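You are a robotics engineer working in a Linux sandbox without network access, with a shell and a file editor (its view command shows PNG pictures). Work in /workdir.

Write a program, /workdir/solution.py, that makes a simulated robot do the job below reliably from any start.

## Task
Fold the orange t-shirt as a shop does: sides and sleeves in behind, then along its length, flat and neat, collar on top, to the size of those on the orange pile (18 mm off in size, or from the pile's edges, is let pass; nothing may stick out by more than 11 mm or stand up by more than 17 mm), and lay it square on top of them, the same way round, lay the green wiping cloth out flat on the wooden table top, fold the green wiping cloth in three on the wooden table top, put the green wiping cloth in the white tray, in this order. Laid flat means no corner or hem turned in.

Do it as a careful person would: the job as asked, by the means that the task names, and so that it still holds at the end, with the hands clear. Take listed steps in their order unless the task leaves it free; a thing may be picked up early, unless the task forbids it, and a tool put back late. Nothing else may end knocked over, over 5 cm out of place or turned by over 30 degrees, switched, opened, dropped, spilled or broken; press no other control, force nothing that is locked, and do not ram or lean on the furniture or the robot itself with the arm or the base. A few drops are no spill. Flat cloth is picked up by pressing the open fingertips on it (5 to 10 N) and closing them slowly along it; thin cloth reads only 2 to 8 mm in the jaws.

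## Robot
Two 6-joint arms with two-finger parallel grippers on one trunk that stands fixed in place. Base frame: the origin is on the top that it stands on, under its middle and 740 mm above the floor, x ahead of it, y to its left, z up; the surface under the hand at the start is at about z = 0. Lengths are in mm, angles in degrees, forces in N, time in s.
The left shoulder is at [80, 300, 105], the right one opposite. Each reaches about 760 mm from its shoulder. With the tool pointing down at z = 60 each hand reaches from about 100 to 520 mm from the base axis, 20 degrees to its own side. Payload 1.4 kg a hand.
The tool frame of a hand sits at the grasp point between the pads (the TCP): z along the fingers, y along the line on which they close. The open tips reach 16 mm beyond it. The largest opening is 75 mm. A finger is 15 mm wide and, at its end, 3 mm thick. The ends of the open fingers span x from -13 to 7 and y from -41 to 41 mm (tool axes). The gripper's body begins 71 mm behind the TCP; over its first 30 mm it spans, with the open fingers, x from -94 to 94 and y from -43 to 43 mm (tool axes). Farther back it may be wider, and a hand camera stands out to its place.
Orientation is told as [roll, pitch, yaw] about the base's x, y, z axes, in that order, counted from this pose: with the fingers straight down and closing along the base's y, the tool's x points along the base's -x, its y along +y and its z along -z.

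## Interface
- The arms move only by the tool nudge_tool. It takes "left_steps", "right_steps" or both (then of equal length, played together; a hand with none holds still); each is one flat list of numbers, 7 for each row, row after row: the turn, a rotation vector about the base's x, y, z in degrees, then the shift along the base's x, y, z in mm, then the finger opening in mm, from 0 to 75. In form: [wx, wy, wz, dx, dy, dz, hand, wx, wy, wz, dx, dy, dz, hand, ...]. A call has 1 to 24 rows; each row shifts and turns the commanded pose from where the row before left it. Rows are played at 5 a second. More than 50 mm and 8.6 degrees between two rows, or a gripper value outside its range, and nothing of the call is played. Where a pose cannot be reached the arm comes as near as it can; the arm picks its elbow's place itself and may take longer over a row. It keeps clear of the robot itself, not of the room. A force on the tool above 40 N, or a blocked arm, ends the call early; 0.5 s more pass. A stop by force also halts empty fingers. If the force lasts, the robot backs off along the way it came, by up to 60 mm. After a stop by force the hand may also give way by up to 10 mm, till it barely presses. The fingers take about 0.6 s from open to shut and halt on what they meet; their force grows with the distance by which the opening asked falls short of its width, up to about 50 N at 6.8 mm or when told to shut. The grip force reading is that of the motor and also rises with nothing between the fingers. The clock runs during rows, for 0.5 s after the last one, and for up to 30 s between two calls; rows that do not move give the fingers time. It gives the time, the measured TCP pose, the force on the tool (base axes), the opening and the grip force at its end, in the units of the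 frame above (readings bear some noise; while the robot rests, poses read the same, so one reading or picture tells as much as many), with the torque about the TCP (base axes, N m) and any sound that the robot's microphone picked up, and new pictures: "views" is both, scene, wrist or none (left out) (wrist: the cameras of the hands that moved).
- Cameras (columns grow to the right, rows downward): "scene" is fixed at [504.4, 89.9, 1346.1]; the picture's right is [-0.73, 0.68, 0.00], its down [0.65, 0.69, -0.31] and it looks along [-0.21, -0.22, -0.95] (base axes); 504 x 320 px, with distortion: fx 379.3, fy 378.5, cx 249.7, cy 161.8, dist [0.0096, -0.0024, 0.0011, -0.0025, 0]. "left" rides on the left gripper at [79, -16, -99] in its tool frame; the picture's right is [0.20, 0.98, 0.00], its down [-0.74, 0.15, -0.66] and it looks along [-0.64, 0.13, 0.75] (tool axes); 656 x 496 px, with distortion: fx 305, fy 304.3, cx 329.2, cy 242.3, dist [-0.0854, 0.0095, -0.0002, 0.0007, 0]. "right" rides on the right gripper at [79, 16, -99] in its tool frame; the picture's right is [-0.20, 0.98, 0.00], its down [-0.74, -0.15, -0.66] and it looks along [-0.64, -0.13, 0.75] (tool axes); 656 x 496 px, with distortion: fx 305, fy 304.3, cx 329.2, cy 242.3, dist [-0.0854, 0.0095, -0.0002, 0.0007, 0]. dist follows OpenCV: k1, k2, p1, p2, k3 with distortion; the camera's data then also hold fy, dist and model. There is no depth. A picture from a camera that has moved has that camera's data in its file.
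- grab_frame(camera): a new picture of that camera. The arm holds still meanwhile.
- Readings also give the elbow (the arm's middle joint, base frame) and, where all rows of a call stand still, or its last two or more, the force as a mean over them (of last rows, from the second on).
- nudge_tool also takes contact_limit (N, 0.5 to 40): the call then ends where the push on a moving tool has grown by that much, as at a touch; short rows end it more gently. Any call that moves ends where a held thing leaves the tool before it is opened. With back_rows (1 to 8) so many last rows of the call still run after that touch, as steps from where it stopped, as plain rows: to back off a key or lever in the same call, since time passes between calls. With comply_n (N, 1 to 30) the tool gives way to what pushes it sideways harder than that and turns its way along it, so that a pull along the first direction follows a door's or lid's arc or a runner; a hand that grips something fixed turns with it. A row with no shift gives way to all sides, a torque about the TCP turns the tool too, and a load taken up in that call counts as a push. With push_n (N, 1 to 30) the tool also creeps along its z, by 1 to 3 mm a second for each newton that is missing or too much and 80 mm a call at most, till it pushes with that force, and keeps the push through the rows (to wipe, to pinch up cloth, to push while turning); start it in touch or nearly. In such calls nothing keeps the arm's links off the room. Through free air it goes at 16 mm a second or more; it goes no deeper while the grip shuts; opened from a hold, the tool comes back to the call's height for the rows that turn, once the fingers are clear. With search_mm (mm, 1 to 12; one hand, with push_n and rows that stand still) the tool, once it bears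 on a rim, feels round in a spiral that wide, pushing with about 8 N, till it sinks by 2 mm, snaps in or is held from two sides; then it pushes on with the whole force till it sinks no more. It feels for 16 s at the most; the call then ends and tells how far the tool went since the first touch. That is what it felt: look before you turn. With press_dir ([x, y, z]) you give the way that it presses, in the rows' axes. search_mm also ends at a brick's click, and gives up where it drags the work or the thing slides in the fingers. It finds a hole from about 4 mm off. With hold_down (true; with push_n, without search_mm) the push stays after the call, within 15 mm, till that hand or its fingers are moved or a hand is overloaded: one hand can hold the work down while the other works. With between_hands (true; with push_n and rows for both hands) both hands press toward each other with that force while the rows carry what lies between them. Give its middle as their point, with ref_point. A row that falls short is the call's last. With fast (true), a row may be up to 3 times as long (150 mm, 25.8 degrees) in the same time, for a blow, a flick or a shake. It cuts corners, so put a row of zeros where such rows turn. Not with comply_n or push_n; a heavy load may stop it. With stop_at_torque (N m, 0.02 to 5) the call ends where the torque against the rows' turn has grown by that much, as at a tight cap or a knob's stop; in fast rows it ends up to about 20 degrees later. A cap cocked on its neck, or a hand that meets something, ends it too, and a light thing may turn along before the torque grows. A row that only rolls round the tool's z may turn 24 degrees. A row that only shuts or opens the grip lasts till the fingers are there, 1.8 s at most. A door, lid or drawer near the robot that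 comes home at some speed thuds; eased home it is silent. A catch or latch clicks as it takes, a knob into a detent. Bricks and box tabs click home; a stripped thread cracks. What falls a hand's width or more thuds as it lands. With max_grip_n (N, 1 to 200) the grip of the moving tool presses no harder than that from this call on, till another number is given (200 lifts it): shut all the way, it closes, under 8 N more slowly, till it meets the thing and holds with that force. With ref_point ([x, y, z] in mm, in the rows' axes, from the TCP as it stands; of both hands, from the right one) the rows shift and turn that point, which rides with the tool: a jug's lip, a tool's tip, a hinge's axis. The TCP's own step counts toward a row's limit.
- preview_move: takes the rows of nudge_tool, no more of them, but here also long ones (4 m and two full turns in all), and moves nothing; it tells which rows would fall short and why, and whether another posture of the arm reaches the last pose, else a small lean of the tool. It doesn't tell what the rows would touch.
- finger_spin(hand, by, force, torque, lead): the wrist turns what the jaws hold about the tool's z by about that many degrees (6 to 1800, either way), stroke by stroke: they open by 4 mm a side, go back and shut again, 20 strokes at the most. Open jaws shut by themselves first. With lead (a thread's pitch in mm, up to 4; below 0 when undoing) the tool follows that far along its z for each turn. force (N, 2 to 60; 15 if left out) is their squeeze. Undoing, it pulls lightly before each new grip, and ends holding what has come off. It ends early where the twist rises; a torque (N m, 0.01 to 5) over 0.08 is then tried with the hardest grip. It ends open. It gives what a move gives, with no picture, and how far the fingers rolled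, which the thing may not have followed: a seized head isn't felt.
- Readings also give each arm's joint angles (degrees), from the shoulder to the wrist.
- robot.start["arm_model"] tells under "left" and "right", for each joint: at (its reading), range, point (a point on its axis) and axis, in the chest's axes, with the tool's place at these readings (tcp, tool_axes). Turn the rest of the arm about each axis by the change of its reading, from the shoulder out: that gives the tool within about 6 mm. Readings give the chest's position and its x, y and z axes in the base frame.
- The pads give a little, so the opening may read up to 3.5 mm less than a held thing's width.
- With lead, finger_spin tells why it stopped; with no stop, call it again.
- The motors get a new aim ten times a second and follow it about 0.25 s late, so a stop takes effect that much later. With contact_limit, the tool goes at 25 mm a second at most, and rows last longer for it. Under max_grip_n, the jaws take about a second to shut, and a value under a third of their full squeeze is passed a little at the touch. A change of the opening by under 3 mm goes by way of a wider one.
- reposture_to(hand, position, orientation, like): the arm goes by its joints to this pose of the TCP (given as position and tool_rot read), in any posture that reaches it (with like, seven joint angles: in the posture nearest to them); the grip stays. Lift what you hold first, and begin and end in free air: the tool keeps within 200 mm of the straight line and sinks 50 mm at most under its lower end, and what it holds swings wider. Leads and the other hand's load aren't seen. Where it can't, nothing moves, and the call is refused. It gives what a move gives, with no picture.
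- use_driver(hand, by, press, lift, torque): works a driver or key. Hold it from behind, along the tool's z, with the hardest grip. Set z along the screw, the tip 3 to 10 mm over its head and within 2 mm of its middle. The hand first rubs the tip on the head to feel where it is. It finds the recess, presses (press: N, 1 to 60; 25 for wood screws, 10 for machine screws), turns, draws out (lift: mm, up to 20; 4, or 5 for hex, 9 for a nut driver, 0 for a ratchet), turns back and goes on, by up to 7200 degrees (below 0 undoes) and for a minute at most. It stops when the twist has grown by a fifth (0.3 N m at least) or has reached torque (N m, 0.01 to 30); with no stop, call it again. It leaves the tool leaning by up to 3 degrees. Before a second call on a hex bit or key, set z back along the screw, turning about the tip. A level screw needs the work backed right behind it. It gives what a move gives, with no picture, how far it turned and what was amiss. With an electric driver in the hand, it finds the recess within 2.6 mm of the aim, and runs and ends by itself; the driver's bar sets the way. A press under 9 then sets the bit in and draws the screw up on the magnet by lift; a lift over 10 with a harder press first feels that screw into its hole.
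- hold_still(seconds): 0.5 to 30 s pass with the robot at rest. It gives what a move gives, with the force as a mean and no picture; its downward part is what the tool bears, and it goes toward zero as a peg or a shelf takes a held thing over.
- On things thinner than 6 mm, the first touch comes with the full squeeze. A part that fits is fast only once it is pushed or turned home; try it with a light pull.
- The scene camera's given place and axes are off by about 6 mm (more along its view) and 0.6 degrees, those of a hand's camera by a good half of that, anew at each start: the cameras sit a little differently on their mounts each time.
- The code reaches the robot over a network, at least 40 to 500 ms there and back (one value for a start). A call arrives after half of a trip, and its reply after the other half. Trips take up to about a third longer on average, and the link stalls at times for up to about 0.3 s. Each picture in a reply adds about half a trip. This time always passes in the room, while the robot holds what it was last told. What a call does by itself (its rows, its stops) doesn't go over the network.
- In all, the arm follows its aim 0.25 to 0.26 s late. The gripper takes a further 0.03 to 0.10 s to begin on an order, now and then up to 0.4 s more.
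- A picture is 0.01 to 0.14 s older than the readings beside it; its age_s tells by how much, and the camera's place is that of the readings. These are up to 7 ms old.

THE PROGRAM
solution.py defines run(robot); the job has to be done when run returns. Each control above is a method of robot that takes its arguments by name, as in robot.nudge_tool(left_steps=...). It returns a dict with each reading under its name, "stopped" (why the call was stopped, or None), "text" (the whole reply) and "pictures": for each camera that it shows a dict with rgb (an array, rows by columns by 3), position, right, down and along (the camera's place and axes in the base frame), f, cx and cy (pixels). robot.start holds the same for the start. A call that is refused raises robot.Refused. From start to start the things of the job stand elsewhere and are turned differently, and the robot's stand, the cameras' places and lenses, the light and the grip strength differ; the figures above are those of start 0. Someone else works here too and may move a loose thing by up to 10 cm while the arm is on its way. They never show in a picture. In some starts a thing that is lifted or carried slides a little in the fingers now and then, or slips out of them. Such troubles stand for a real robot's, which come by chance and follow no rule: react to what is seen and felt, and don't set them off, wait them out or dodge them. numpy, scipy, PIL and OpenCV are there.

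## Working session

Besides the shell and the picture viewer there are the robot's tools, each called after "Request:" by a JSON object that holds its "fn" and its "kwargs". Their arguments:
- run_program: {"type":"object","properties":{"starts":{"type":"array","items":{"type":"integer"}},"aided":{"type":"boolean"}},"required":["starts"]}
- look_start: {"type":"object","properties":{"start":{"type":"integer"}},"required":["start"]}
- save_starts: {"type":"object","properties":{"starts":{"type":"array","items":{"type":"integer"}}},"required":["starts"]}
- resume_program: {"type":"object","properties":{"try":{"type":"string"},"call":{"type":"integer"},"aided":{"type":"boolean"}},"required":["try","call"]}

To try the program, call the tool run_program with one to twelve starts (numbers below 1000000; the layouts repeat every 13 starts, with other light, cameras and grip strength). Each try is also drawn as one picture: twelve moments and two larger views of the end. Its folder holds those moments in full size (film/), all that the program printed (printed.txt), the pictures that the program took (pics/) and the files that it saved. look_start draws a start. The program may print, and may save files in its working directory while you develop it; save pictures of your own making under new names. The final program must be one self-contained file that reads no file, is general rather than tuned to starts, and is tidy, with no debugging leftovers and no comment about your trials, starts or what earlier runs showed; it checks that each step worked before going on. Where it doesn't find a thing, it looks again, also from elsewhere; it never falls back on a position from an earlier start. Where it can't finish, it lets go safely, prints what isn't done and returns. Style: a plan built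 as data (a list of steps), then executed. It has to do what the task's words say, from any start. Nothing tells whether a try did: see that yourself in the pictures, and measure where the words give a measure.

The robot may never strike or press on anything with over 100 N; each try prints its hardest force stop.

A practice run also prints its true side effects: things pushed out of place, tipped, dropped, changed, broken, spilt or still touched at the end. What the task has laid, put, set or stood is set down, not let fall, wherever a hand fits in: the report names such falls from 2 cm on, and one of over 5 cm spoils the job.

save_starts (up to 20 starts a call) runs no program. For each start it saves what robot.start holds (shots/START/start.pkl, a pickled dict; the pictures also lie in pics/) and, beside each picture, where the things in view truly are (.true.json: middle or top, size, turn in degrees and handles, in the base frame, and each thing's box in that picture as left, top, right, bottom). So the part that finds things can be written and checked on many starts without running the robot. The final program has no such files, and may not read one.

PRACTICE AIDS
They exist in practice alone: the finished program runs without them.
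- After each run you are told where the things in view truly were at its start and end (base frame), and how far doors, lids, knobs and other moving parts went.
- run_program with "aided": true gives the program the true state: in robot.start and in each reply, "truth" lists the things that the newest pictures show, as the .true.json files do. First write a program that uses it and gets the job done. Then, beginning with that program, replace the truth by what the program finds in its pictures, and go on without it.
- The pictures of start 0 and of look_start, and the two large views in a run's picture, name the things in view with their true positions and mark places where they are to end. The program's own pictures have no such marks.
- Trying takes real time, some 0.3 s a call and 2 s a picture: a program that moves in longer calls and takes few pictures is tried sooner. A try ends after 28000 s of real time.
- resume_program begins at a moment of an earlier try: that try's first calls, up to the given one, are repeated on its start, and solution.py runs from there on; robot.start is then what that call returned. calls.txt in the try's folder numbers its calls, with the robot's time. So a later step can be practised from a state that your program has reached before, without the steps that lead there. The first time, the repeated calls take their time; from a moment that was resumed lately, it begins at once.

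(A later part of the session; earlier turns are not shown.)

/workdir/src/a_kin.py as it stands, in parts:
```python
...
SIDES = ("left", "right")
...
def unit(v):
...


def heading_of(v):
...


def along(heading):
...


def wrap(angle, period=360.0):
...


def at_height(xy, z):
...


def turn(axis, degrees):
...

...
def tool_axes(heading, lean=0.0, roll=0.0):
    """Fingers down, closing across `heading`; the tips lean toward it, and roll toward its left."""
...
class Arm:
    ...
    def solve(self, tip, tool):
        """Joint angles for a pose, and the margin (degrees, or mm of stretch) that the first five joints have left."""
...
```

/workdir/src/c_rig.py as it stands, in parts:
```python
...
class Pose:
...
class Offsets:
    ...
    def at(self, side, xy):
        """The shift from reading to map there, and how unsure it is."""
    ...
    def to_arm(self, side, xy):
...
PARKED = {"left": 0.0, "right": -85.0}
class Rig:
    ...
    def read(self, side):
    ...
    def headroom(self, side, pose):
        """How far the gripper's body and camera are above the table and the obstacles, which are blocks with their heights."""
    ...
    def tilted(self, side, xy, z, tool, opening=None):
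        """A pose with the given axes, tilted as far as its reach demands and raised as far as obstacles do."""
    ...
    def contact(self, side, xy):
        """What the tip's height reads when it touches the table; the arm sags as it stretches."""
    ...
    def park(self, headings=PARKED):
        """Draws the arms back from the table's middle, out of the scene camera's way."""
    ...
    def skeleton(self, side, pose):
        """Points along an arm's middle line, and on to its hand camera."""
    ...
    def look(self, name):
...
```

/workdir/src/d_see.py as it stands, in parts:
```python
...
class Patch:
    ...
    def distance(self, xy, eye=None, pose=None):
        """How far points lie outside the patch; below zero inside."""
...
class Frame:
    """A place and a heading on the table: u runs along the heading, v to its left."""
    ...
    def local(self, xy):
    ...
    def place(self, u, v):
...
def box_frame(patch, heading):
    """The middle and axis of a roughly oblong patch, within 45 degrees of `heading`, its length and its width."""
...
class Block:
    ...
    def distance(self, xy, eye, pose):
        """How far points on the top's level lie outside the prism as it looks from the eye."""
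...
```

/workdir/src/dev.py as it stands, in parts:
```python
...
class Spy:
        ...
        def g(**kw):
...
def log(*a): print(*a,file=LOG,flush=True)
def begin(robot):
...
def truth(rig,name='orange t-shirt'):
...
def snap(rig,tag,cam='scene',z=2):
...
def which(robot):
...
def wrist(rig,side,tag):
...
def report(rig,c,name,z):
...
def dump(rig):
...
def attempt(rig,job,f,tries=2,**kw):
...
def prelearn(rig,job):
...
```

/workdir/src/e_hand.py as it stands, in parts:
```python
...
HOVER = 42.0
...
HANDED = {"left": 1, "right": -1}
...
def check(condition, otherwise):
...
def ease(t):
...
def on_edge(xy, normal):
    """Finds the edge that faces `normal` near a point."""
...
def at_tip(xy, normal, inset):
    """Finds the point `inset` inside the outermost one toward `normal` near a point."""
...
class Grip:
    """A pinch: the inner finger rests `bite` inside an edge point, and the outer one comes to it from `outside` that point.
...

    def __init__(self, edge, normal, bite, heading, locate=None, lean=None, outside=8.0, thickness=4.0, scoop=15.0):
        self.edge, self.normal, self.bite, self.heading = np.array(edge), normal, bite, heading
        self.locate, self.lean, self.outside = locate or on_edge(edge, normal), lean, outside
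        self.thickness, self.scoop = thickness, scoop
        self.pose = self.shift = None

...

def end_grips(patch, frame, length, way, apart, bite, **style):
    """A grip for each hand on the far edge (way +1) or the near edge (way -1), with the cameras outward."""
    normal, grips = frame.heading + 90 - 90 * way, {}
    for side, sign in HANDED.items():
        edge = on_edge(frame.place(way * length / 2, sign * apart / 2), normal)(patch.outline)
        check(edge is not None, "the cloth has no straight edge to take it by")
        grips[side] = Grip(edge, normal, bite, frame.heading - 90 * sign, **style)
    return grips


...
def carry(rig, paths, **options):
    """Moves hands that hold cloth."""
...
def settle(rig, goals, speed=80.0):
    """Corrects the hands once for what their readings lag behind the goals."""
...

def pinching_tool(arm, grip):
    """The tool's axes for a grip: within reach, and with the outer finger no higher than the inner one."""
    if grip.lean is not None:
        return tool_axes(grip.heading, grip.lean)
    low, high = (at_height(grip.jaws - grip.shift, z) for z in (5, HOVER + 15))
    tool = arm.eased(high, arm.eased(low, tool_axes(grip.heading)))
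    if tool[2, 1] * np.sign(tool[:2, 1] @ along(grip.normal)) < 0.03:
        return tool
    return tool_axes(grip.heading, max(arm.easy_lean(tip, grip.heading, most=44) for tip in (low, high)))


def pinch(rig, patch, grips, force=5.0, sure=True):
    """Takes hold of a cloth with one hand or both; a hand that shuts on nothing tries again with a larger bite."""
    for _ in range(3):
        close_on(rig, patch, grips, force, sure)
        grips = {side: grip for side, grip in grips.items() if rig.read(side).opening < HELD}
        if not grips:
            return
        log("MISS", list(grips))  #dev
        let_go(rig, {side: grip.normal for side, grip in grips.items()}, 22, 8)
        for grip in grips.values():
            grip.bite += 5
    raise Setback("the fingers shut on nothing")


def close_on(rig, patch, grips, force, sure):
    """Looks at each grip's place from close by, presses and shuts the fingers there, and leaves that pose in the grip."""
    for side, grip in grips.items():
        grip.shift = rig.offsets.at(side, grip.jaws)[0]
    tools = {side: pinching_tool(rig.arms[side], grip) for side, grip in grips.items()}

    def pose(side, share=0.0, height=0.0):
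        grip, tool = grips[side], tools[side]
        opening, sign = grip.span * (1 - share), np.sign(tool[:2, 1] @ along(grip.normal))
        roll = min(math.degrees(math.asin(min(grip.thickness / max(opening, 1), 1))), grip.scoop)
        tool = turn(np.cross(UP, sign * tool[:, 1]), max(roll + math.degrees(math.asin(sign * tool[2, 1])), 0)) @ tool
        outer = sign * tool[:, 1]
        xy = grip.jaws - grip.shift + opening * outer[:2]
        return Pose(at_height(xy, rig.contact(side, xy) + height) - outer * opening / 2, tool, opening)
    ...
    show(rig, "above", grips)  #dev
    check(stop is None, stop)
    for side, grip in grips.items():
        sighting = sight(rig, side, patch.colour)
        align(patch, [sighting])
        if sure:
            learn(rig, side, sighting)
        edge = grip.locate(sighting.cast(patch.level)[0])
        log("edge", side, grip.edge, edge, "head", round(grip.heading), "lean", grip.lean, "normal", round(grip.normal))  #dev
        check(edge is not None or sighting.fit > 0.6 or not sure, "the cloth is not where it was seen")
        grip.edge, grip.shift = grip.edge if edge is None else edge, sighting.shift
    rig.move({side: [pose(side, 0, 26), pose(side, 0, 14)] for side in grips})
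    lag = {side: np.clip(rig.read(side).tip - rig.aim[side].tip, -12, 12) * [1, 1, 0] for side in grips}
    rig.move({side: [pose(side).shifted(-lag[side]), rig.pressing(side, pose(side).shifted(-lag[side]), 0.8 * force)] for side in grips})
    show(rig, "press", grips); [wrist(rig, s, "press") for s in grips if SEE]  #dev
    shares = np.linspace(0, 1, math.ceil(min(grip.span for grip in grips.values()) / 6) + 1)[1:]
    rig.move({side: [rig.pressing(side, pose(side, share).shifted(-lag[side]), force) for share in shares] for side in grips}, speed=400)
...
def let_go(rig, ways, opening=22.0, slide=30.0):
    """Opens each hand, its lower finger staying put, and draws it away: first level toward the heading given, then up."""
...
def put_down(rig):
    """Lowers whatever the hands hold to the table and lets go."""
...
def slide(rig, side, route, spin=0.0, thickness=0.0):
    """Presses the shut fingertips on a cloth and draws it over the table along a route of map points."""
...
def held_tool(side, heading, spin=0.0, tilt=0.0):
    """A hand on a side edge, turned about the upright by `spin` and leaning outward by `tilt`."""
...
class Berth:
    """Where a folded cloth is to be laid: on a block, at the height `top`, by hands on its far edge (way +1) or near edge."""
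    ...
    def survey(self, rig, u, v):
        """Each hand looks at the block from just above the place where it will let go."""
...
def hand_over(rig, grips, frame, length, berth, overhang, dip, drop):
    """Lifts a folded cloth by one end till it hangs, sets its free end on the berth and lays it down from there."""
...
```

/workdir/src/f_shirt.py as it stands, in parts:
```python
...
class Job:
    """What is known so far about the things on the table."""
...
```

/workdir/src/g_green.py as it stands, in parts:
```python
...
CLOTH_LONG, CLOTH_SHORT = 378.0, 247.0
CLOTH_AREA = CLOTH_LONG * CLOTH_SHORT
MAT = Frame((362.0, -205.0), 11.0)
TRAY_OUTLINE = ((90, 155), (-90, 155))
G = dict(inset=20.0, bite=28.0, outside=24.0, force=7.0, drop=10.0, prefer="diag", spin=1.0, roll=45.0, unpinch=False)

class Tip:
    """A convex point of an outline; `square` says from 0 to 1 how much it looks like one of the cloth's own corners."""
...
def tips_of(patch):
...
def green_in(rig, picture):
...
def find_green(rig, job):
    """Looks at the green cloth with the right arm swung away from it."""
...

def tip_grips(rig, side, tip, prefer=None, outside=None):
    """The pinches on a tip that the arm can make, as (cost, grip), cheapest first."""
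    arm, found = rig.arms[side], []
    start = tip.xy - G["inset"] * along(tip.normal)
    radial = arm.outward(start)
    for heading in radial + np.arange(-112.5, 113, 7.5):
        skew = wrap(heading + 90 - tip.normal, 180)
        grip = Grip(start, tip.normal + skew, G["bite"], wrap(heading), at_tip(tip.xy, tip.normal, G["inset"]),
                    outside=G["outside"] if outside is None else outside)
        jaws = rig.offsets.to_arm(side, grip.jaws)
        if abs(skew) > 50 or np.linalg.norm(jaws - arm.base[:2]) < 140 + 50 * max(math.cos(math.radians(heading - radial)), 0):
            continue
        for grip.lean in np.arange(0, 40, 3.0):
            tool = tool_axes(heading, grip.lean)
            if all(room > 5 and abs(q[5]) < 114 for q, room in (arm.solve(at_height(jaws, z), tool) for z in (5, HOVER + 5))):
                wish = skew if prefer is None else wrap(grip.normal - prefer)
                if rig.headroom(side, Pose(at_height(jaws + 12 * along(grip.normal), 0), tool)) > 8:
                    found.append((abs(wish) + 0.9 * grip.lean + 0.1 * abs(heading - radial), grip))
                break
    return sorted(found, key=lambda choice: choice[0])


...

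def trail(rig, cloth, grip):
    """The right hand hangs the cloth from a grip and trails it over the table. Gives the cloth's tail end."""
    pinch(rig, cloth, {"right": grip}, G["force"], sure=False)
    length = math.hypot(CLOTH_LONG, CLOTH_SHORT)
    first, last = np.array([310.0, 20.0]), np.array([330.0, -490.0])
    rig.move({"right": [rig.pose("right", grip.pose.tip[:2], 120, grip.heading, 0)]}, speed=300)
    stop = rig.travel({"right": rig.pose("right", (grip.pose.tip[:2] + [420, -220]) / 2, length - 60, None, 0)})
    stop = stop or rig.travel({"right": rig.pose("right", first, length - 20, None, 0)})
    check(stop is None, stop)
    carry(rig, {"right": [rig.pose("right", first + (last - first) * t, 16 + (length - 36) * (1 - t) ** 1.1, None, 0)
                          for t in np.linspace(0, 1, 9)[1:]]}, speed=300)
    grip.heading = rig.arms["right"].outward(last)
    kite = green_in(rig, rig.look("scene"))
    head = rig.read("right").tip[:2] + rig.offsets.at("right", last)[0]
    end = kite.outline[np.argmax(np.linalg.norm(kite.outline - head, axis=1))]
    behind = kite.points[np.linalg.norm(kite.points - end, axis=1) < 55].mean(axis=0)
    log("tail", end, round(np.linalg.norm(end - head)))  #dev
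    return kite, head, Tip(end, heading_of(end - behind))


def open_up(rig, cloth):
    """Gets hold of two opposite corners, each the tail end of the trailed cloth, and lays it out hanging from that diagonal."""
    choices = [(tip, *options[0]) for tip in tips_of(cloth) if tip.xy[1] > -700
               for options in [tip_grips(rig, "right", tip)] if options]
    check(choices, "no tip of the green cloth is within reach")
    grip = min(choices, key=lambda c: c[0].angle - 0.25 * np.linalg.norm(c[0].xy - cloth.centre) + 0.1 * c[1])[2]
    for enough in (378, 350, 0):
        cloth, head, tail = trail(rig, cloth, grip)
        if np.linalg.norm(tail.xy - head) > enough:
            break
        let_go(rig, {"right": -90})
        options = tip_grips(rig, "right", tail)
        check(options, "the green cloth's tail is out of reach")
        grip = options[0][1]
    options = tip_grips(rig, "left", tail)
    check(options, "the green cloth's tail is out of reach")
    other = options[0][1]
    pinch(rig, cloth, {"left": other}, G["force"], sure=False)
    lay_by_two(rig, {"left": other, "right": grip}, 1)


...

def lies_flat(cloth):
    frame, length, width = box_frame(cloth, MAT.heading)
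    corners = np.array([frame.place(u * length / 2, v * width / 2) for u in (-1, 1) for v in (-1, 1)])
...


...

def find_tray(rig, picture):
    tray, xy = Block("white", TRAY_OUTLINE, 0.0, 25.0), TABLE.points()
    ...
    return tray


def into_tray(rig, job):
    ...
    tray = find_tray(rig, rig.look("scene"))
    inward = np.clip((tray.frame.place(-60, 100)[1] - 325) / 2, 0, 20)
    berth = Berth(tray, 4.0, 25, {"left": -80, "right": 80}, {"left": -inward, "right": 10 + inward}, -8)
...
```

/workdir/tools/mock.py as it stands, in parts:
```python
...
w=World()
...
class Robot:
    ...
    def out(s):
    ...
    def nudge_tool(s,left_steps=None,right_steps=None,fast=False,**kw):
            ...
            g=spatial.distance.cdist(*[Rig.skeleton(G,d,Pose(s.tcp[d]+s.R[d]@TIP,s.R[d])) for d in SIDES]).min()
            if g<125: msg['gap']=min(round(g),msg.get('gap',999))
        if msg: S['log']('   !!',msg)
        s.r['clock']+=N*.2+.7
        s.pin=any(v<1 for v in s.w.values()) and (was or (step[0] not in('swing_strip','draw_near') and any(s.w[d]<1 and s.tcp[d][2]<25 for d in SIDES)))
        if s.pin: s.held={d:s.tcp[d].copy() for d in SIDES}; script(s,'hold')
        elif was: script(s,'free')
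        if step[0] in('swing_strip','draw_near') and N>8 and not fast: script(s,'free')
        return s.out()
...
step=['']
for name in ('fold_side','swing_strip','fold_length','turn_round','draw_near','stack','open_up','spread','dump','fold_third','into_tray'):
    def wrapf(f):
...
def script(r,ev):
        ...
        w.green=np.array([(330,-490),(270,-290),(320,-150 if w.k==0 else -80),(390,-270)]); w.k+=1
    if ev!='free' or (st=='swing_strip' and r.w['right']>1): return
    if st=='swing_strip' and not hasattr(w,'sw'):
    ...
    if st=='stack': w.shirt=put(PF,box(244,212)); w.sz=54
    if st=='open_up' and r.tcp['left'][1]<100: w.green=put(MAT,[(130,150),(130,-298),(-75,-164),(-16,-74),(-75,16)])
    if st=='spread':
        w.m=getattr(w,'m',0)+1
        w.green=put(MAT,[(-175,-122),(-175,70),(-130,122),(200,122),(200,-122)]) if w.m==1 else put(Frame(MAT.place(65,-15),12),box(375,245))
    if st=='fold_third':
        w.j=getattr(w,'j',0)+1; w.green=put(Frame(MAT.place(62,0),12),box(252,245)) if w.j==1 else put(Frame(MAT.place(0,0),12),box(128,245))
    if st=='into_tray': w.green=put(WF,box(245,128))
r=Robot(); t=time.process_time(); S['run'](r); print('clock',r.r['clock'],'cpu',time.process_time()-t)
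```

```bash
cd /workdir; python3 - <<'EOF'
p='src/e_hand.py'
s=open(p).read()
a=s.index('def pinching_tool('); b=s.index('def pinch(')
s=s[:a]+'''def pinching_tool(rig, side, grip, rolls=range(0, 46, 5)):
    """The steepest axes with which a hand reaches a grip, its outer finger no higher than its inner one, and their margin."""
    arm, xy = rig.arms[side], rig.offsets.to_arm(side, grip.jaws)
    inward = -np.sign(along(grip.heading + 90) @ along(grip.normal))
    best, most = None, -math.inf
    for lean, roll in sorted(((lean, roll) for lean in range(0, 46, 3) for roll in rolls), key=lambda tilt: math.hypot(*tilt)):
        tool, shut = (tool_axes(grip.heading, lean, inward * angle) for angle in (roll, max(roll, grip.scoop)))
        room = min(min(margin, 119 - abs(q[5])) for q, margin in (arm.solve(at_height(xy, HOVER + 8), tool), arm.solve(at_height(xy, 5), shut)))
        if room > most:
            room = min(room, rig.headroom(side, Pose(at_height(xy, 0), shut)) - 3)
        if room > most:
            best, most = tool, room
        if most > 5:
            break
    return best, most


'''+s[b:]
s=s.replace('''    tools = {side: pinching_tool(rig.arms[side], grip) for side, grip in grips.items()}
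''','''    tools = {side: pinching_tool(rig, side, grip)[0] for side, grip in grips.items()}
''')
s=s.replace('locate=None, lean=None, outside=8.0','locate=None, outside=8.0').replace('self.locate, self.lean, self.outside = locate or on_edge(edge, normal), lean, outside','self.locate, self.outside = locate or on_edge(edge, normal), outside')
s=s.replace('"lean", grip.lean, ','"tool", tools[side][:, 2].round(2).tolist(), ')
open(p,'w').write(s)

p='src/g_green.py'
s=open(p).read()
s=s.replace('''G = dict(inset=20.0, bite=28.0, outside=24.0, force=7.0, drop=10.0, prefer="diag", spin=1.0, roll=45.0, unpinch=False)''',
'''G = dict(inset=18.0, bite=24.0, outside=24.0, force=7.0, thickness=4.0, drop=20.0, back=0.0, tilt=0.0, opening=40.0, slide=0.0,
         spin=0.5, roll=45.0, fold_drop=18.0)''')
a=s.index('def tip_grips('); b=s.index('def trail(')
s=s[:a]+'''def tip_grips(rig, side, tip, rough=False):
    """The pinches on a tip that the arm can make, as (cost, grip, the arm's skeleton), cheapest first."""
    arm, found = rig.arms[side], []
    inset, bite, outside = (20, 28, 24) if rough else (G["inset"], G["bite"], G["outside"])
    start = tip.xy - inset * along(tip.normal)
    radial = arm.outward(start)
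    for heading in radial + np.arange(-112.5, 113, 7.5):
        skew = wrap(heading + 90 - tip.normal, 180)
        grip = Grip(start, tip.normal + skew, bite, wrap(heading), at_tip(tip.xy, tip.normal, inset), outside, G["thickness"] + 2 * rough)
        jaws = rig.offsets.to_arm(side, grip.jaws)
        if abs(skew) > 50 or np.linalg.norm(jaws - arm.base[:2]) < 140 + 50 * max(math.cos(math.radians(heading - radial)), 0):
            continue
        tool, room = pinching_tool(rig, side, grip, [0])
        if room > 5:
            cost = abs(skew) + 0.9 * math.degrees(math.acos(min(-tool[2, 2], 1))) + 0.1 * abs(heading - radial)
            found.append((cost, grip, rig.skeleton(side, Pose(at_height(jaws, 20), tool))))
    return sorted(found, key=lambda choice: choice[0])


def pair_grips(choices):
    """The cheapest of both hands' choices that keep the arms apart; None if there are none."""
    for left, right in sorted(((a, b) for a in choices["left"] for b in choices["right"]), key=lambda pair: pair[0][0] + pair[1][0]):
        if spatial.distance.cdist(left[2], right[2]).min() > 118:
            return {"left": left[1], "right": right[1]}
    return None


def edge_worth(cloth, left, right):
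    """How much the line between two tips looks like one free edge of the cloth, which the hands can take from there."""
    line = Frame(right.xy, heading_of(left.xy - right.xy))
    span, across = np.linalg.norm(left.xy - right.xy), line.local(cloth.outline)[:, 1]
    slant = wrap(line.heading - 90 - MAT.heading)
    edge = min((CLOTH_SHORT, CLOTH_LONG), key=lambda size: abs(span + 15 - size))
    if not (-110 < slant < 85 and -75 < span - edge < 22):
        return -math.inf
    overhang, hollow = min(across.max(), -across.min()), cloth.distance(np.linspace(left.xy, right.xy, 9)[3:]).max()
    return (left.square + right.square + math.exp(-((span - edge + 8) / 35) ** 2) + 1.2 * (edge == CLOTH_SHORT)
            - overhang / 50 - hollow / 50 - abs(slant) / 400)


def best_pair(rig, cloth, held=None):
    """Grips on the two tips that most likely end one free edge; None if no pair is promising. The left hand may hold one."""
    tips = tips_of(cloth)
    lefts = [Tip(held.jaws + 15 * along(held.normal), held.normal, square=0.5)] if held else tips
    pairs = sorted(((edge_worth(cloth, a, b), a, b) for a in lefts for b in tips if a is not b), key=lambda pair: -pair[0])
    for worth, left, right in pairs[:4]:
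        if worth > 1.0:
            grips = pair_grips({"left": [(0, held, rig.skeleton("left", rig.aim["left"]))] if held else tip_grips(rig, "left", left, left.square < 0.3),
                                "right": tip_grips(rig, "right", right, right.square < 0.3)})
            log("pair", left.xy, right.xy, round(worth, 2), bool(grips))  #dev
            if grips:
                return grips
    return None


def lay_by_two(rig, grips, way):
    """Lifts the cloth between both hands, draws it taut, and lays it out along the mat toward its far end (way +1) or near end."""
    starts = {side: rig.aim[side].tip[:2] for side in SIDES}
    across, centre = starts["left"] - starts["right"], (starts["left"] + starts["right"]) / 2
    slant, width = wrap(heading_of(across) - 90 - MAT.heading), np.linalg.norm(across)
    spins = {}
    for side, sign in HANDED.items():
        grip, arm = grips[side], rig.arms[side]
        radial = arm.outward(MAT.place(150 * way, 140 * sign))
        grip.heading = arm.outward(starts[side]) + wrap(grip.heading - arm.outward(starts[side]))
        wish = grip.heading - slant + wrap(MAT.heading + sign * (45 if way > 0 else 90) - grip.normal + slant)
        spins[side] = np.clip(wish, radial - 85, radial + 85) - grip.heading

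    def poses(centre, z, width, share=1.0, tilt=0.0):
        frame, goals = Frame(centre, MAT.heading + slant * (1 - share)), {}
        for side, sign in HANDED.items():
            tool = held_tool(side, frame.heading, grips[side].heading + spins[side] * share - frame.heading, 10 * share * (tilt == 0))
            tool = turn(at_height(along(frame.heading + 45 * sign - 90), 0), tilt) @ tool
            goals[side] = rig.tilted(side, frame.place(0, sign * width / 2), z, tool, 0)
        return goals

    def follow(rows, speed):
        carry(rig, {side: [row[side] for row in rows] for side in SIDES}, speed=speed)

    def course(width):
        """How far the cloth hangs down from hands that far apart, and where they begin and end to lay it."""
        depth = float(np.interp(width, (245, 285), (CLOTH_LONG - 15, CLOTH_SHORT - 15)))
        ends, left = ((-165, depth - 130), 100) if way > 0 else ((depth - 70, -100), 180)
        return depth, *(rig.offsets.to_arm("right", MAT.place(u, left - width / 2)) for u in ends)

    depth, first, last = course(width)
    follow([poses(centre + (first - centre) * ease(t), 25 + depth * min(1, 1.4 * t) ** 0.8, width, ease(t))
            for t in np.linspace(0, 1, 9)[1:]], 300)
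    for _ in range(10):
        width += 14
        follow([poses(course(width)[1], depth + 25, width)], 150)
        reached = np.linalg.norm(rig.read("left").tip - rig.read("right").tip)
        log("taut", round(width), round(reached))  #dev
        if width - reached > 20 or reached > 420:
            break
    width = reached + 6
    depth, first, last = course(width)
    SEE and snap(rig, "hang"); [wrist(rig, s, "hang") for s in SIDES if SEE]  #dev
    floor = (G["drop"] if way > 0 else 14) + rig.contact("left", last)
    turning = max(floor, 42) if G["back"] and way > 0 else floor
    rows = [poses(first + (last - first) * t, turning + (depth + 12 - turning) * (1 - t), width, tilt=G["tilt"] * t * (way > 0)) for t in np.linspace(0, 1, 11)]
    if G["back"] and way > 0:
        rows.append(poses(last - G["back"] * MAT.axes[0], floor, width - 0.5 * G["back"], tilt=G["tilt"]))
    follow(rows, 240)
    for side, grip in grips.items():
        grip.heading, grip.normal = grip.heading + spins[side], grip.normal + spins[side]
        grip.edge = rig.read(side).tip[:2] + rig.offsets.at(side, last)[0] + grip.bite * along(grip.normal)


def release(rig):
    [wrist(rig, s, "laid") for s in SIDES]  #dev
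    let_go(rig, {side: MAT.heading + 45 * sign for side, sign in HANDED.items()}, G["opening"], G["slide"])
    [wrist(rig, s, "freed") for s in SIDES]  #dev


'''+s[b:]
s=s.replace('for options in [tip_grips(rig, "right", tip)] if options]','for options in [tip_grips(rig, "right", tip, True)] if options]')
s=s.replace('options = tip_grips(rig, "right", tail)','options = tip_grips(rig, "right", tail, True)').replace('options = tip_grips(rig, "left", tail)','options = tip_grips(rig, "left", tail, True)')
s=s.replace('''    grip.heading = rig.arms["right"].outward(last)
''','''    grip.heading = rig.arms["right"].outward(last)
    grip.normal = grip.heading - 90
''')
a=s.index('    lay_by_two(rig, {"left": other, "right": grip}, 1)'); b=s.index('def lies_flat(')
s=s[:a]+'''    lay_by_two(rig, {"left": other, "right": grip}, -1)
    let_go(rig, {"right": -90}, 40, 10)
    rig.park({"right": PARKED["right"]})
    cloth = green_in(rig, rig.look("scene"))
    grips = best_pair(rig, cloth, other)
    check(grips, "the green cloth shows no corner next to the one in the hand")
    pinch(rig, cloth, {"right": grips["right"]}, G["force"], sure=False)
    lay_by_two(rig, grips, 1)
    release(rig)


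def spread(rig, cloth, grips):
    """Hangs the cloth from the two corners of one edge and draws it out flat."""
    pinch(rig, cloth, grips, G["force"], sure=False)
    lay_by_two(rig, grips, 1)
    release(rig)


def draw_out(rig, frame, u, v, stretch=80.0):
    """Unrolls the corner (u, v) from under the cloth by drawing the opposite corner away from it."""
    way = -unit(frame.place(u, v) - frame.origin)
    start = frame.place(-u, -v) - 40 * way
    slide(rig, "right" if v > 0 else "left", [start, start + stretch * way])


def rub_out(rig, frame, u, v, inside=95.0, stretch=60.0):
    way = -np.sign([u, v]) @ frame.axes / math.sqrt(2)
    start = frame.place(u, v) + inside * way
    slide(rig, "left" if v > 0 else "right", [start, start + stretch * way, start])


'''+s[b:]
a=s.index('def end_grips('); b=s.index('def find_tray(')
s=s[:a]+'''def corner_grips(rig, cloth, frame, length, width, way):
    """Grips on the two near corners (way -1) or far corners (way +1) of an oblong."""
    choices = {}
    for side, sign in HANDED.items():
        normal = frame.heading + 90 - 90 * way + 45 * way * sign
        corner = cloth.outline[np.argmin(np.linalg.norm(cloth.outline - frame.place(way * length / 2, sign * width / 2), axis=1))]
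        choices[side] = tip_grips(rig, side, Tip(corner, normal))
    grips = pair_grips(choices)
    check(grips, "the corners of the green cloth are out of reach")
    return grips


def fold_third(rig, job, way):
    """Folds the far third (way +1) over the middle one, or the near third (way -1) over both."""
    cloth = find_green(rig, job)
    frame, length, width = box_frame(cloth, MAT.heading)
    log("cloth", frame.origin, round(frame.heading), round(length), round(width))  #dev
    outward = frame.heading + 90 - 90 * way
    grips = corner_grips(rig, cloth, frame, length, width, way)
    pinch(rig, cloth, grips, G["force"])
    line = frame.place(way * (length / 2 - (length / 3 - 2 if way > 0 else length / 2 - 2)), 0)
    near = frame.place(-length / 2, -width / 2)[0]
    shift = (np.clip(225 - near, 0, 90) if way > 0 else np.clip(205 - near, -70, 0)) * frame.axes[0]
    hinge = at_height(along(outward - 90), 0)

    def pose(side, t):
        grip = grips[side]
        flap = (grip.jaws - line) @ along(outward)
        radial = rig.arms[side].outward(line)
        heading = radial + wrap(grip.heading - radial)
        spin = np.clip(heading - 2 * G["spin"] * wrap(grip.normal - outward), radial - 105, radial + 105) - heading
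        tool = turn(hinge, G["roll"] * min(1, 1.5 * ease(t))) @ held_tool(side, frame.heading, heading - frame.heading + spin * ease(t), 10 * t)
        xy = grip.pose.tip[:2] + shift - (2 * flap - 6) * ease(t) * along(outward)
        return rig.tilted(side, xy, rig.contact(side, xy) + 8 + (G["fold_drop"] - 8) * t + 0.7 * flap * math.sin(math.pi * t), tool, 0)

    carry(rig, {side: [pose(side, t) for t in np.linspace(0, 1, 12)] for side in SIDES}, speed=150)
    settle(rig, {side: pose(side, 1) for side in SIDES})
    [wrist(rig, s, "folded") for s in SIDES]  #dev
    let_go(rig, dict.fromkeys(SIDES, outward + 180), 24, 45)
    [wrist(rig, s, "ffreed") for s in SIDES]  #dev


'''+s[b:]
a=s.index('    inward = np.clip((tray')
s=s[:a]+'''    berth = Berth(tray, 4.0, 25, 1, 25, (0.0, -6.0))
    grips = end_grips(cloth, frame, length, 1, 140, 26, outside=10, thickness=5)
    berth.survey(rig, 35, 70)
    pinch(rig, cloth, grips, G["force"])
    hand_over(rig, grips, frame, length, berth, 6, 6, 14)
    let_go(rig, dict.fromkeys(SIDES, berth.block.frame.heading), 26, 14)
'''
open(p,'w').write(s)
s=open('src/dev.py').read()
if 'SEE=' not in s: open('src/dev.py','w').write(s+'SEE=True\n')
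EOF
cat > src/e12.py <<'EOF'
def corner_errors(rig, frame):
    T=truth(rig,'green wiping cloth')
    if not T: return {(1,1):30,(1,-1):30,(-1,1):0,(-1,-1):0}
    C=np.array(T['own_corners'])[:,:2]; L=frame.local(C); out={}
    for u in (-1,1):
        for v in (-1,1): out[u,v]=C[np.argmin(np.linalg.norm(L-[u*189,v*123.5],axis=1))]
    best=None
    for drop in [(),((1,1),),((1,-1),),((1,1),(1,-1))]:
        keys=[k for k in out if k not in drop]; A=np.array([[k[0]*189,k[1]*123.5] for k in keys]); B=np.array([out[k] for k in keys])
        a,b=A-A.mean(0),B-B.mean(0); h=math.degrees(math.atan2((a[:,0]*b[:,1]-a[:,1]*b[:,0]).sum(),(a*b).sum()))
        if len(keys)==2: h=(h+2*frame.heading)/3
        F=Frame((0,0),h); F=Frame(B.mean(0)-A.mean(0)@F.axes,h); E={k:F.local(out[k])-[k[0]*189,k[1]*123.5] for k in out}
        best=E
        if max(np.linalg.norm(E[k]) for k in keys)<4: break
    log('CORNERS',{k:(-e*k).round().astype(int).tolist() for k,e in best.items()},'top',T['top_z'],'open',T['lies_open'])
    return {k:np.linalg.norm(e) for k,e in best.items()}

def green_trials(rig,job,n):
    global SEE
    rng=np.random.default_rng(n); SEE=False; cycle=0
    def vary():
        size=[(12,16,16),(15,20,20),(18,24,24)][rng.integers(3)]
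        end=[(8,0),(20,0),(34,0),(8,20),(18,20)][rng.integers(5)]
        G.update(inset=size[0],bite=size[1],outside=size[2],drop=end[0],back=end[1],tilt=[0,0,25,-25][rng.integers(4)],opening=[24,50][rng.integers(2)],slide=[0,0,25][rng.integers(3)])
        log('VARIANT',G)
    while rig.reply['clock']<400:
        try:
            cloth=find_green(rig,job); flat=cloth.area>0.85*CLOTH_AREA
            if flat:
                frame,length,width=box_frame(cloth,MAT.heading); flat=length>width+60
            if flat:
                lies_flat(cloth); E=corner_errors(rig,frame); cycle+=1
                for v in (1,-1):
                    if E[1,v]>12:
                        how=rub_out if (cycle+n)%2 else draw_out; log('FIX',how.__name__,v)
                        near=Frame(frame.place(189-length/2,0),frame.heading); how(rig,near,189,123.5*v)
                        cloth=find_green(rig,job); frame,length,width=box_frame(cloth,MAT.heading); lies_flat(cloth); E=corner_errors(rig,frame)
                if rig.reply['clock']>370: break
                vary(); ways=[1,-1] if max(E[1,1],E[1,-1])<20 and (cycle%3 or max(E[-1,1],E[-1,-1])>20) else [-1,1]; grips=None
                for way in ways:
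                    try: grips=corner_grips(rig,cloth,frame,length,width,way); break
                    except Setback as e: log('NO',way,e)
                if grips: log('LAY from',way,{s:round(wrap(g.normal-frame.heading)) for s,g in grips.items()}); spread(rig,cloth,grips); job.green_at=MAT.origin; continue
            vary(); pair=best_pair(rig,cloth) if cloth.area>0.42*CLOTH_AREA else None
            log('LAY','pair' if pair else 'open_up')
            spread(rig,cloth,pair) if pair else open_up(rig,cloth)
            job.green_at=MAT.origin
        except Setback as e:
            log('SETBACK',e); put_down(rig)

def run(robot):
    rig=begin(robot); n=which(robot); job=Job()
    V={1:(dict(),dict(),dict()),
       2:(dict(thickness=0,bite=24),dict(),dict(scoop=30,thickness=9,bite=34)),
       3:(dict(thickness=7,release=(40,10)),dict(),dict(bite=24,thickness=8,roll=30)),
       5:(dict(thickness=5,bite=18,back=24,release=(40,0)),dict(),dict(bite=36,outside=14,thickness=11,release=(45,45))),
       10:(dict(spin=45,release=(40,20)),dict(),dict(apart=120,drop=22,release=(45,25))),
       7:(dict(spin=90,bite=18,release=(30,40),away=0),dict(),dict(apart=160,drop=6,scoop=38,bite=28,release=(24,40)))}
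    W={0:dict(spin=0),4:dict(spin=.5,fold_drop=28),6:dict(spin=1),8:dict(spin=0,fold_drop=28,roll=30),9:dict(spin=1,fold_drop=10),11:dict(spin=.5,roll=55)}
    if n in V:
        a,c,e=V[n]
        for f,kw in [(fold_side,dict(sign=1,drop=15)),(fold_side,dict(sign=-1,drop=22)),(swing_strip,{}),(fold_length,a),(turn_round,c),(stack,e)]:
            if not attempt(rig,job,f,**kw): break
        rig.park(); report(rig,rig.look('scene'),'orange t-shirt',50)
    else:
        G.update(W[n]); prelearn(rig,job); dump(rig); rig.obstacles[job.pile]=68; green_trials(rig,job,n)
        G.update(inset=15,bite=20,outside=20)
        if find_green(rig,job).area>.8*CLOTH_AREA:
            for f,kw in ((fold_third,dict(way=1)),(fold_third,dict(way=-1)),(into_tray,{})):
                if not attempt(rig,job,f,**kw): break
            rig.park({'left':-60,'right':-85}); report(rig,rig.look('scene'),'green wiping cloth',10)
EOF
python3 - <<'EOF'
p='/workdir/tools/mock.py'
s=open(p).read()
s=s.replace("if g<125:","if g<118:")
s=s.replace("'spread','dump'","'spread','draw_out','rub_out','dump'").replace("step[0] not in('swing_strip','draw_near')","step[0] not in('swing_strip','draw_out','rub_out')").replace("step[0] in('swing_strip','draw_near')","step[0] in('swing_strip','draw_out','rub_out')")
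s=s.replace("""    if ev!='free' or""","""    if st=='open_up' and ev=='hold' and r.w['left']<1 and r.w['right']>1: w.green=put(MAT,[(-100,195),(107,60),(48,-30),(107,-120),(-100,-255)])
    if ev!='free' or""")
s=s.replace("w.green=put(MAT,[(130,150),(130,-298),(-75,-164),(-16,-74),(-75,16)])","w.green=put(MAT,[(-130,-138),(-130,108),(200,108),(245,60),(245,-138)])")
s=s.replace("w.green=put(MAT,[(-175,-122),(-175,70),(-130,122),(200,122),(200,-122)]) if w.m==1 else put(Frame(MAT.place(65,-15),12),box(375,245))","w.green=put(Frame(MAT.place(58,-15),12),box(375,245))")
s=s.replace("    if st=='fold_third':","    if st=='draw_out': w.green=w.green+[-60,-50*np.sign(step[1][3])]\n    if st=='fold_third':")
s=s.replace("put(Frame(MAT.place(62,0),12),box(252,245))","put(Frame(MAT.place(-20,-15),12),box(252,245))").replace("put(Frame(MAT.place(0,0),12),box(128,245))","put(Frame(MAT.place(15,-15),12),box(128,245))")
open(p,'w').write(s)
EOF
tools/build.sh a_kin.py b_cam.py c_rig.py d_see.py e_hand.py f_shirt.py g_green.py dev.py e12.py; python3 tools/mock.py 10; cut -c1-220 /tmp/mock/log.txt | grep -v "^reg"
```

```text
built
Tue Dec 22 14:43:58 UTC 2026
clock 120.19999999999995 cpu 4.596442242
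STEP fold_side {'sign': 1, 'drop': 15} call 0
>> fold_side
  3 above    t=4.4 |r [364.3  -5.1  48.8] err[0. 0. 0.] rot[0. 0. 0.] F[-0.4 -0.1  0.1] w40.0 
edge right [368.   2.] [369.9   5.7] head -27 tool [0.0, 0.0, -1.0] normal 63
  6 press    t=6.6 |r [365.9  -8.3   2. ] err[0.  0.  8.8] rot[0. 0. 0.] F[-0.4 -0.1  0.1] w40.0 
  8 shut     t=8.7 |r [359.4 -23.6   2. ] err[ 0.   0.  13.6] rot[0. 0. 0.] F[-0.4 -0.1  0.1] w2.5 
 10 held     t=9.6 |r [356.5 -22.4  12.8] err[ 0.  0. -0.] rot[0. 0. 0.] F[-0.4 -0.1  0.1] w2.5 
 11 carry    t=13.1 |r [ 356.7 -263.2   26.8] err[0. 0. 0.] rot[0. 0. 0.] F[-0.4 -0.1  0.1] w2.5 
fold edge (np.float64(3.0287255683498895), np.float64(0.0021787685968510497))
 13 carry    t=14.0 |r [ 356.2 -268.6   26.8] err[ 0.  0. -0.] rot[0. 0. 0.] F[-0.4 -0.1  0.1] w2.5 
fold edge (np.float64(3.0287255683498895), np.float64(0.0021787685968510497))
 15 carry    t=14.9 |r [ 355.8 -275.4   19.8] err[ 0.  0. -0.] rot[0. 0. 0.] F[-0.4 -0.1  0.1] w2.5 
 16 carry    t=15.8 |r [ 355.8 -275.4   19.8] err[ 0.  0. -0.] rot[0. 0. 0.] F[-0.4 -0.1  0.1] w2.5 
 17 free     t=18.1 |r [ 383.9 -329.5   74.8] err[0. 0. 0.] rot[ 0. -0.  0.] F[-0.4 -0.1  0.1] w20.0 
TOP None
STEP fold_side {'sign': -1, 'drop': 22} call 19
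>> fold_side
 22 above    t=24.0 |r [ 367.6 -494.1   47.9] err[-0.  0.  0.] rot[0. 0. 0.] F[-0.4 -0.1  0.1] w40.0 
edge right [ 372. -499.] [ 372.6 -500. ] head 30 tool [0.0, 0.0, -1.0] normal -60
 25 press    t=26.2 |r [ 369.2 -488.     2. ] err[0.  0.  6.7] rot[ 0. -0.  0.] F[-0.4 -0.1  0.1] w40.0 
 27 shut     t=28.3 |r [ 361.9 -472.9    2. ] err[ 0.   0.  10.8] rot[0. 0. 0.] F[-0.4 -0.1  0.1] w2.5 
 29 held     t=29.2 |r [ 359.3 -473.6   12. ] err[0. 0. 0.] rot[0. 0. 0.] F[-0.4 -0.1  0.1] w2.5 
 30 carry    t=32.9 |r [ 358.5 -240.6   33. ] err[0. 0. 0.] rot[-0.  0.  0.] F[-0.4 -0.1  0.1] w2.5 
fold edge (np.float64(2.6087947050650464), np.float64(-0.0009978170059449115))
 32 carry    t=33.8 |r [ 358.7 -236.7   33. ] err[0. 0. 0.] rot[-0.  0. -0.] F[-0.4 -0.1  0.1] w2.5 
fold edge (np.float64(1.860866888583496), np.float64(0.0009876213407286499))
 34 carry    t=34.7 |r [ 358.5 -232.7   26. ] err[0. 0. 0.] rot[-0.  0. -0.] F[-0.4 -0.1  0.1] w2.5 
 35 carry    t=35.6 |r [ 358.5 -232.7   26. ] err[0. 0. 0.] rot[-0.  0. -0.] F[-0.4 -0.1  0.1] w2.5 
 36 free     t=37.9 |r [ 389.4 -180.    81. ] err[0. 0. 0.] rot[-0.  0.  0.] F[-0.4 -0.1  0.1] w20.0 
TOP None
STEP swing_strip {} call 38
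>> swing_strip
strip [ 206. -248.] -0.0 498 205 near 192 far 753 [[100, 104, 102, 104, 104, 102, 104], [102, 104, 106, 102, 104, 106, 106]]
strip [ 208.1 -271.2] 18.7 502 205 near 222 far 646 [[102, 103, 102, 102, 105, 103, 108], [105, 102, 103, 103, 104, 105, 104]]
STEP fold_length {'spin': 45, 'release': (40, 20)} call 44
>> fold_length
 46 above    t=51.7 |l [ 206.1 -172.5   50.4] err[0. 0. 0.] rot[0. 0. 0.] F[0.2 0.8 0.5] w30.000000000000004 |r [ 267.8 -352.3   47.3] err[-0.  0.  0.] rot[0. 0. 0.] F[-0.4 -0.1  0.1] w30.0 
edge left [ 203.7 -164.9] [ 209.9 -163.7] head 19 tool [0.06, -0.16, -0.98] normal 109
edge right [ 269.7 -359.6] [ 276.6 -357. ] head 19 tool [0.0, 0.0, -1.0] normal -71
 50 press    t=53.9 |l [ 214.2 -161.6    2. ] err[-0.   0.  10.1] rot[-0.  0.  0.] F[0.2 0.8 0.5] w30.000000000000004 |r [ 277.7 -348.3    2. ] err[0.  0.  1.4] rot[0. 0. 0.] F[-0.4 -0.1  0.1] w30.0 
 53 shut     t=55.6 |l [ 217.3 -169.6    2. ] err[-0.   0.  18.8] rot[-0.  0.  0.] F[0.2 0.8 0.5] w2.5 |r [ 274.8 -336.2    2. ] err[0.  0.  5.7] rot[0. 0. 0.] F[-0.4 -0.1  0.1] w2.5 
 56 held     t=56.5 |l [ 220.4 -186.9   14.4] err[-0.  0. -0.] rot[0. 0. 0.] F[0.2 0.8 0.5] w2.5 |r [ 271.3 -333.5   10.8] err[0. 0. 0.] rot[0. 0. 0.] F[-0.4 -0.1  0.1] w2.5 
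jaws {'left': array([36.3, 79.2]), 'right': array([ 37.4, -81.3])} 1.6656697481213598 80.24480780515269
 57 carry    t=61.2 |l [571.1 -64.9  92.3] err[0. 0. 0.] rot[-0.  0.  0.] F[0.2 0.8 0.5] w2.5 |r [ 620.6 -216.1   88.7] err[0. 0. 0.] rot[0. 0. 0.] F[-0.4 -0.1  0.1] w2.5 
hem {'left': -7.984991773203632, 'right': -7.444664761592662}
 60 carry    t=62.7 |l [629.2 -44.6  32.4] err[0. 0. 0.] rot[-0.  0.  0.] F[0.2 0.8 0.5] w2.5 |r [ 679.  -196.5   28.8] err[0. 0. 0.] rot[ 0. -0.  0.] F[-0.4 -0.1  0.1] w2.5 
clear [69, 36]
 63 free     t=64.8 |l [653.9 -36.3  87.4] err[0. 0. 0.] rot[-0.  0.  0.] F[0.2 0.8 0.5] w40.0 |r [ 702.3 -208.    83.8] err[0. 0. 0.] rot[ 0. -0.  0.] F[-0.4 -0.1  0.1] w40.0 
STEP turn_round {} call 65
>> turn_round
packet [ 566.4 -150. ] 18.0 254 216
 68 above    t=69.4 |r [ 461.  -186.3   48.6] err[0. 0. 0.] rot[-0.  0. -0.] F[-0.4 -0.1  0.1] w40.024381771952875 
edge right [ 449.3 -188.1] [ 448.2 -188.4] head -70 tool [0.0, 0.0, -1.0] normal 198
 71 press    t=71.6 |r [ 453.8 -189.2    2. ] err[0.  0.  7.2] rot[-0.  0. -0.] F[-0.4 -0.1  0.1] w40.024381771952875 
 73 shut     t=73.7 |r [ 464.7 -184.9    2. ] err[ 0.   0.  15.1] rot[ 0.  0. -0.] F[-0.4 -0.1  0.1] w2.5 
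 75 held     t=74.6 |r [ 480.1 -177.9   13.2] err[0. 0. 0.] rot[ 0.  0. -0.] F[-0.4 -0.1  0.1] w2.5 
 77 carry    t=84.0 |r [ 533.3 -130.9   15.2] err[0. 0. 0.] rot[0. 0. 0.] F[-0.4 -0.1  0.1] w2.5 
 79 free     t=86.1 |r [ 549.7 -123.5   70.2] err[ 0. -0.  0.] rot[0. 0. 0.] F[-0.4 -0.1  0.1] w30.0 
STEP stack {'apart': 120, 'drop': 22, 'release': (45, 25)} call 79
>> stack
packet [ 463.5 -171.2] 17.2 254 216
   !! {'gap': 16}
   !! {'gap': 17}
 83 survey   t=94.4 |l [452.5 270.7 116.6] err[0. 0. 0.] rot[0. 0. 0.] F[0.2 0.8 0.5] w70.0 |r [464.8 151.3 120.1] err[ 0.  0. -0.] rot[-0. -0.  0.] F[-0.4 -0.1  0.1] w70.0 
block [551.3 229.4   7. ] []
   !! {'gap': 30}
   !! {'gap': 53}
 87 above    t=97.6 |l [ 338.1 -149.7   53.1] err[0. 0. 0.] rot[0. 0. 0.] F[0.2 0.8 0.5] w40.0 |r [ 372.5 -261.5   50. ] err[ 0.  0. -0.] rot[-0. -0.  0.] F[-0.4 -0.1  0.1] w40.00000000000001 
edge left [ 325.8 -151. ] [ 325.5 -151. ] head -73 tool [0.17, -0.27, -0.95] normal 197
edge right [ 361.3 -265.6] [ 361.6 -265.5] head 107 tool [0.0, 0.0, -1.0] normal 197
   !! {'gap': 49}
   !! {'gap': 48}
 91 press    t=99.8 |l [ 330.  -139.2    2. ] err[-0.   0.  13.1] rot[ 0.  0. -0.] F[0.2 0.8 0.5] w40.0 |r [ 356.5 -258.6    2. ] err[0.  0.  5.9] rot[-0. -0.  0.] F[-0.4 -0.1  0.1] w40.00000000000001 
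   !! {'gap': 48, 'lowleft': -1, 'lowright': 8}
 94 shut     t=101.9 |l [ 344.  -134.5    2. ] err[ 0.   0.  30.3] rot[0. 0. 0.] F[0.2 0.8 0.5] w2.5 |r [ 356.4 -258.1    2. ] err[ 0.   0.  33.5] rot[-0. -0.  0.] F[-0.4 -0.1  0.1] w2.5 
   !! {'gap': 52}
 97 held     t=103.0 |l [ 358.  -144.4   14.8] err[0. 0. 0.] rot[0. 0. 0.] F[0.2 0.8 0.5] w2.5 |r [ 390.8 -252.2   11.9] err[ 0.  0. -0.] rot[-0.  0.  0.] F[-0.4 -0.1  0.1] w2.5 
jaws {'left': array([95.9, 60. ]), 'right': array([ 95.2, -60. ])} hang 223
   !! {'gap': 35}
 98 carry    t=106.1 |l [ 485.6 -105.   293.6] err[0. 0. 0.] rot[-0.  0.  0.] F[0.2 0.8 0.5] w2.5 |r [ 518.4 -212.8  293.6] err[ 0.  0. -0.] rot[-0. -0.  0.] F[-0.4 -0.1  0.1] w2.5 
first 60
   !! {'gap': 92}
102 carry    t=109.4 |l [610.6 293.4 286.7] err[0. 0. 0.] rot[0. 0. 0.] F[0.2 0.8 0.5] w2.5 |r [625.7 174.6 290.7] err[0. 0. 0.] rot[-0. -0. -0.] F[-0.4 -0.1  0.1] w2.5 
   !! {'gap': 6}
103 carry    t=113.1 |l [449.2 273.6  67.5] err[-0.  0.  0.] rot[0. 0. 0.] F[0.2 0.8 0.5] w2.5 |r [464.3 154.8  71.2] err[ 0.  0. -0.] rot[-0.  0.  0.] F[-0.4 -0.1  0.1] w2.5 
   !! {'gap': 6}
107 free     t=115.4 |l [418.4 269.8 122.5] err[-0.  0.  0.] rot[0. 0. 0.] F[0.2 0.8 0.5] w45.0 |r [433.5 151.  126.2] err[ 0.  0. -0.] rot[-0.  0.  0.] F[-0.4 -0.1  0.1] w45.0 
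   !! {'gap': 41}
```

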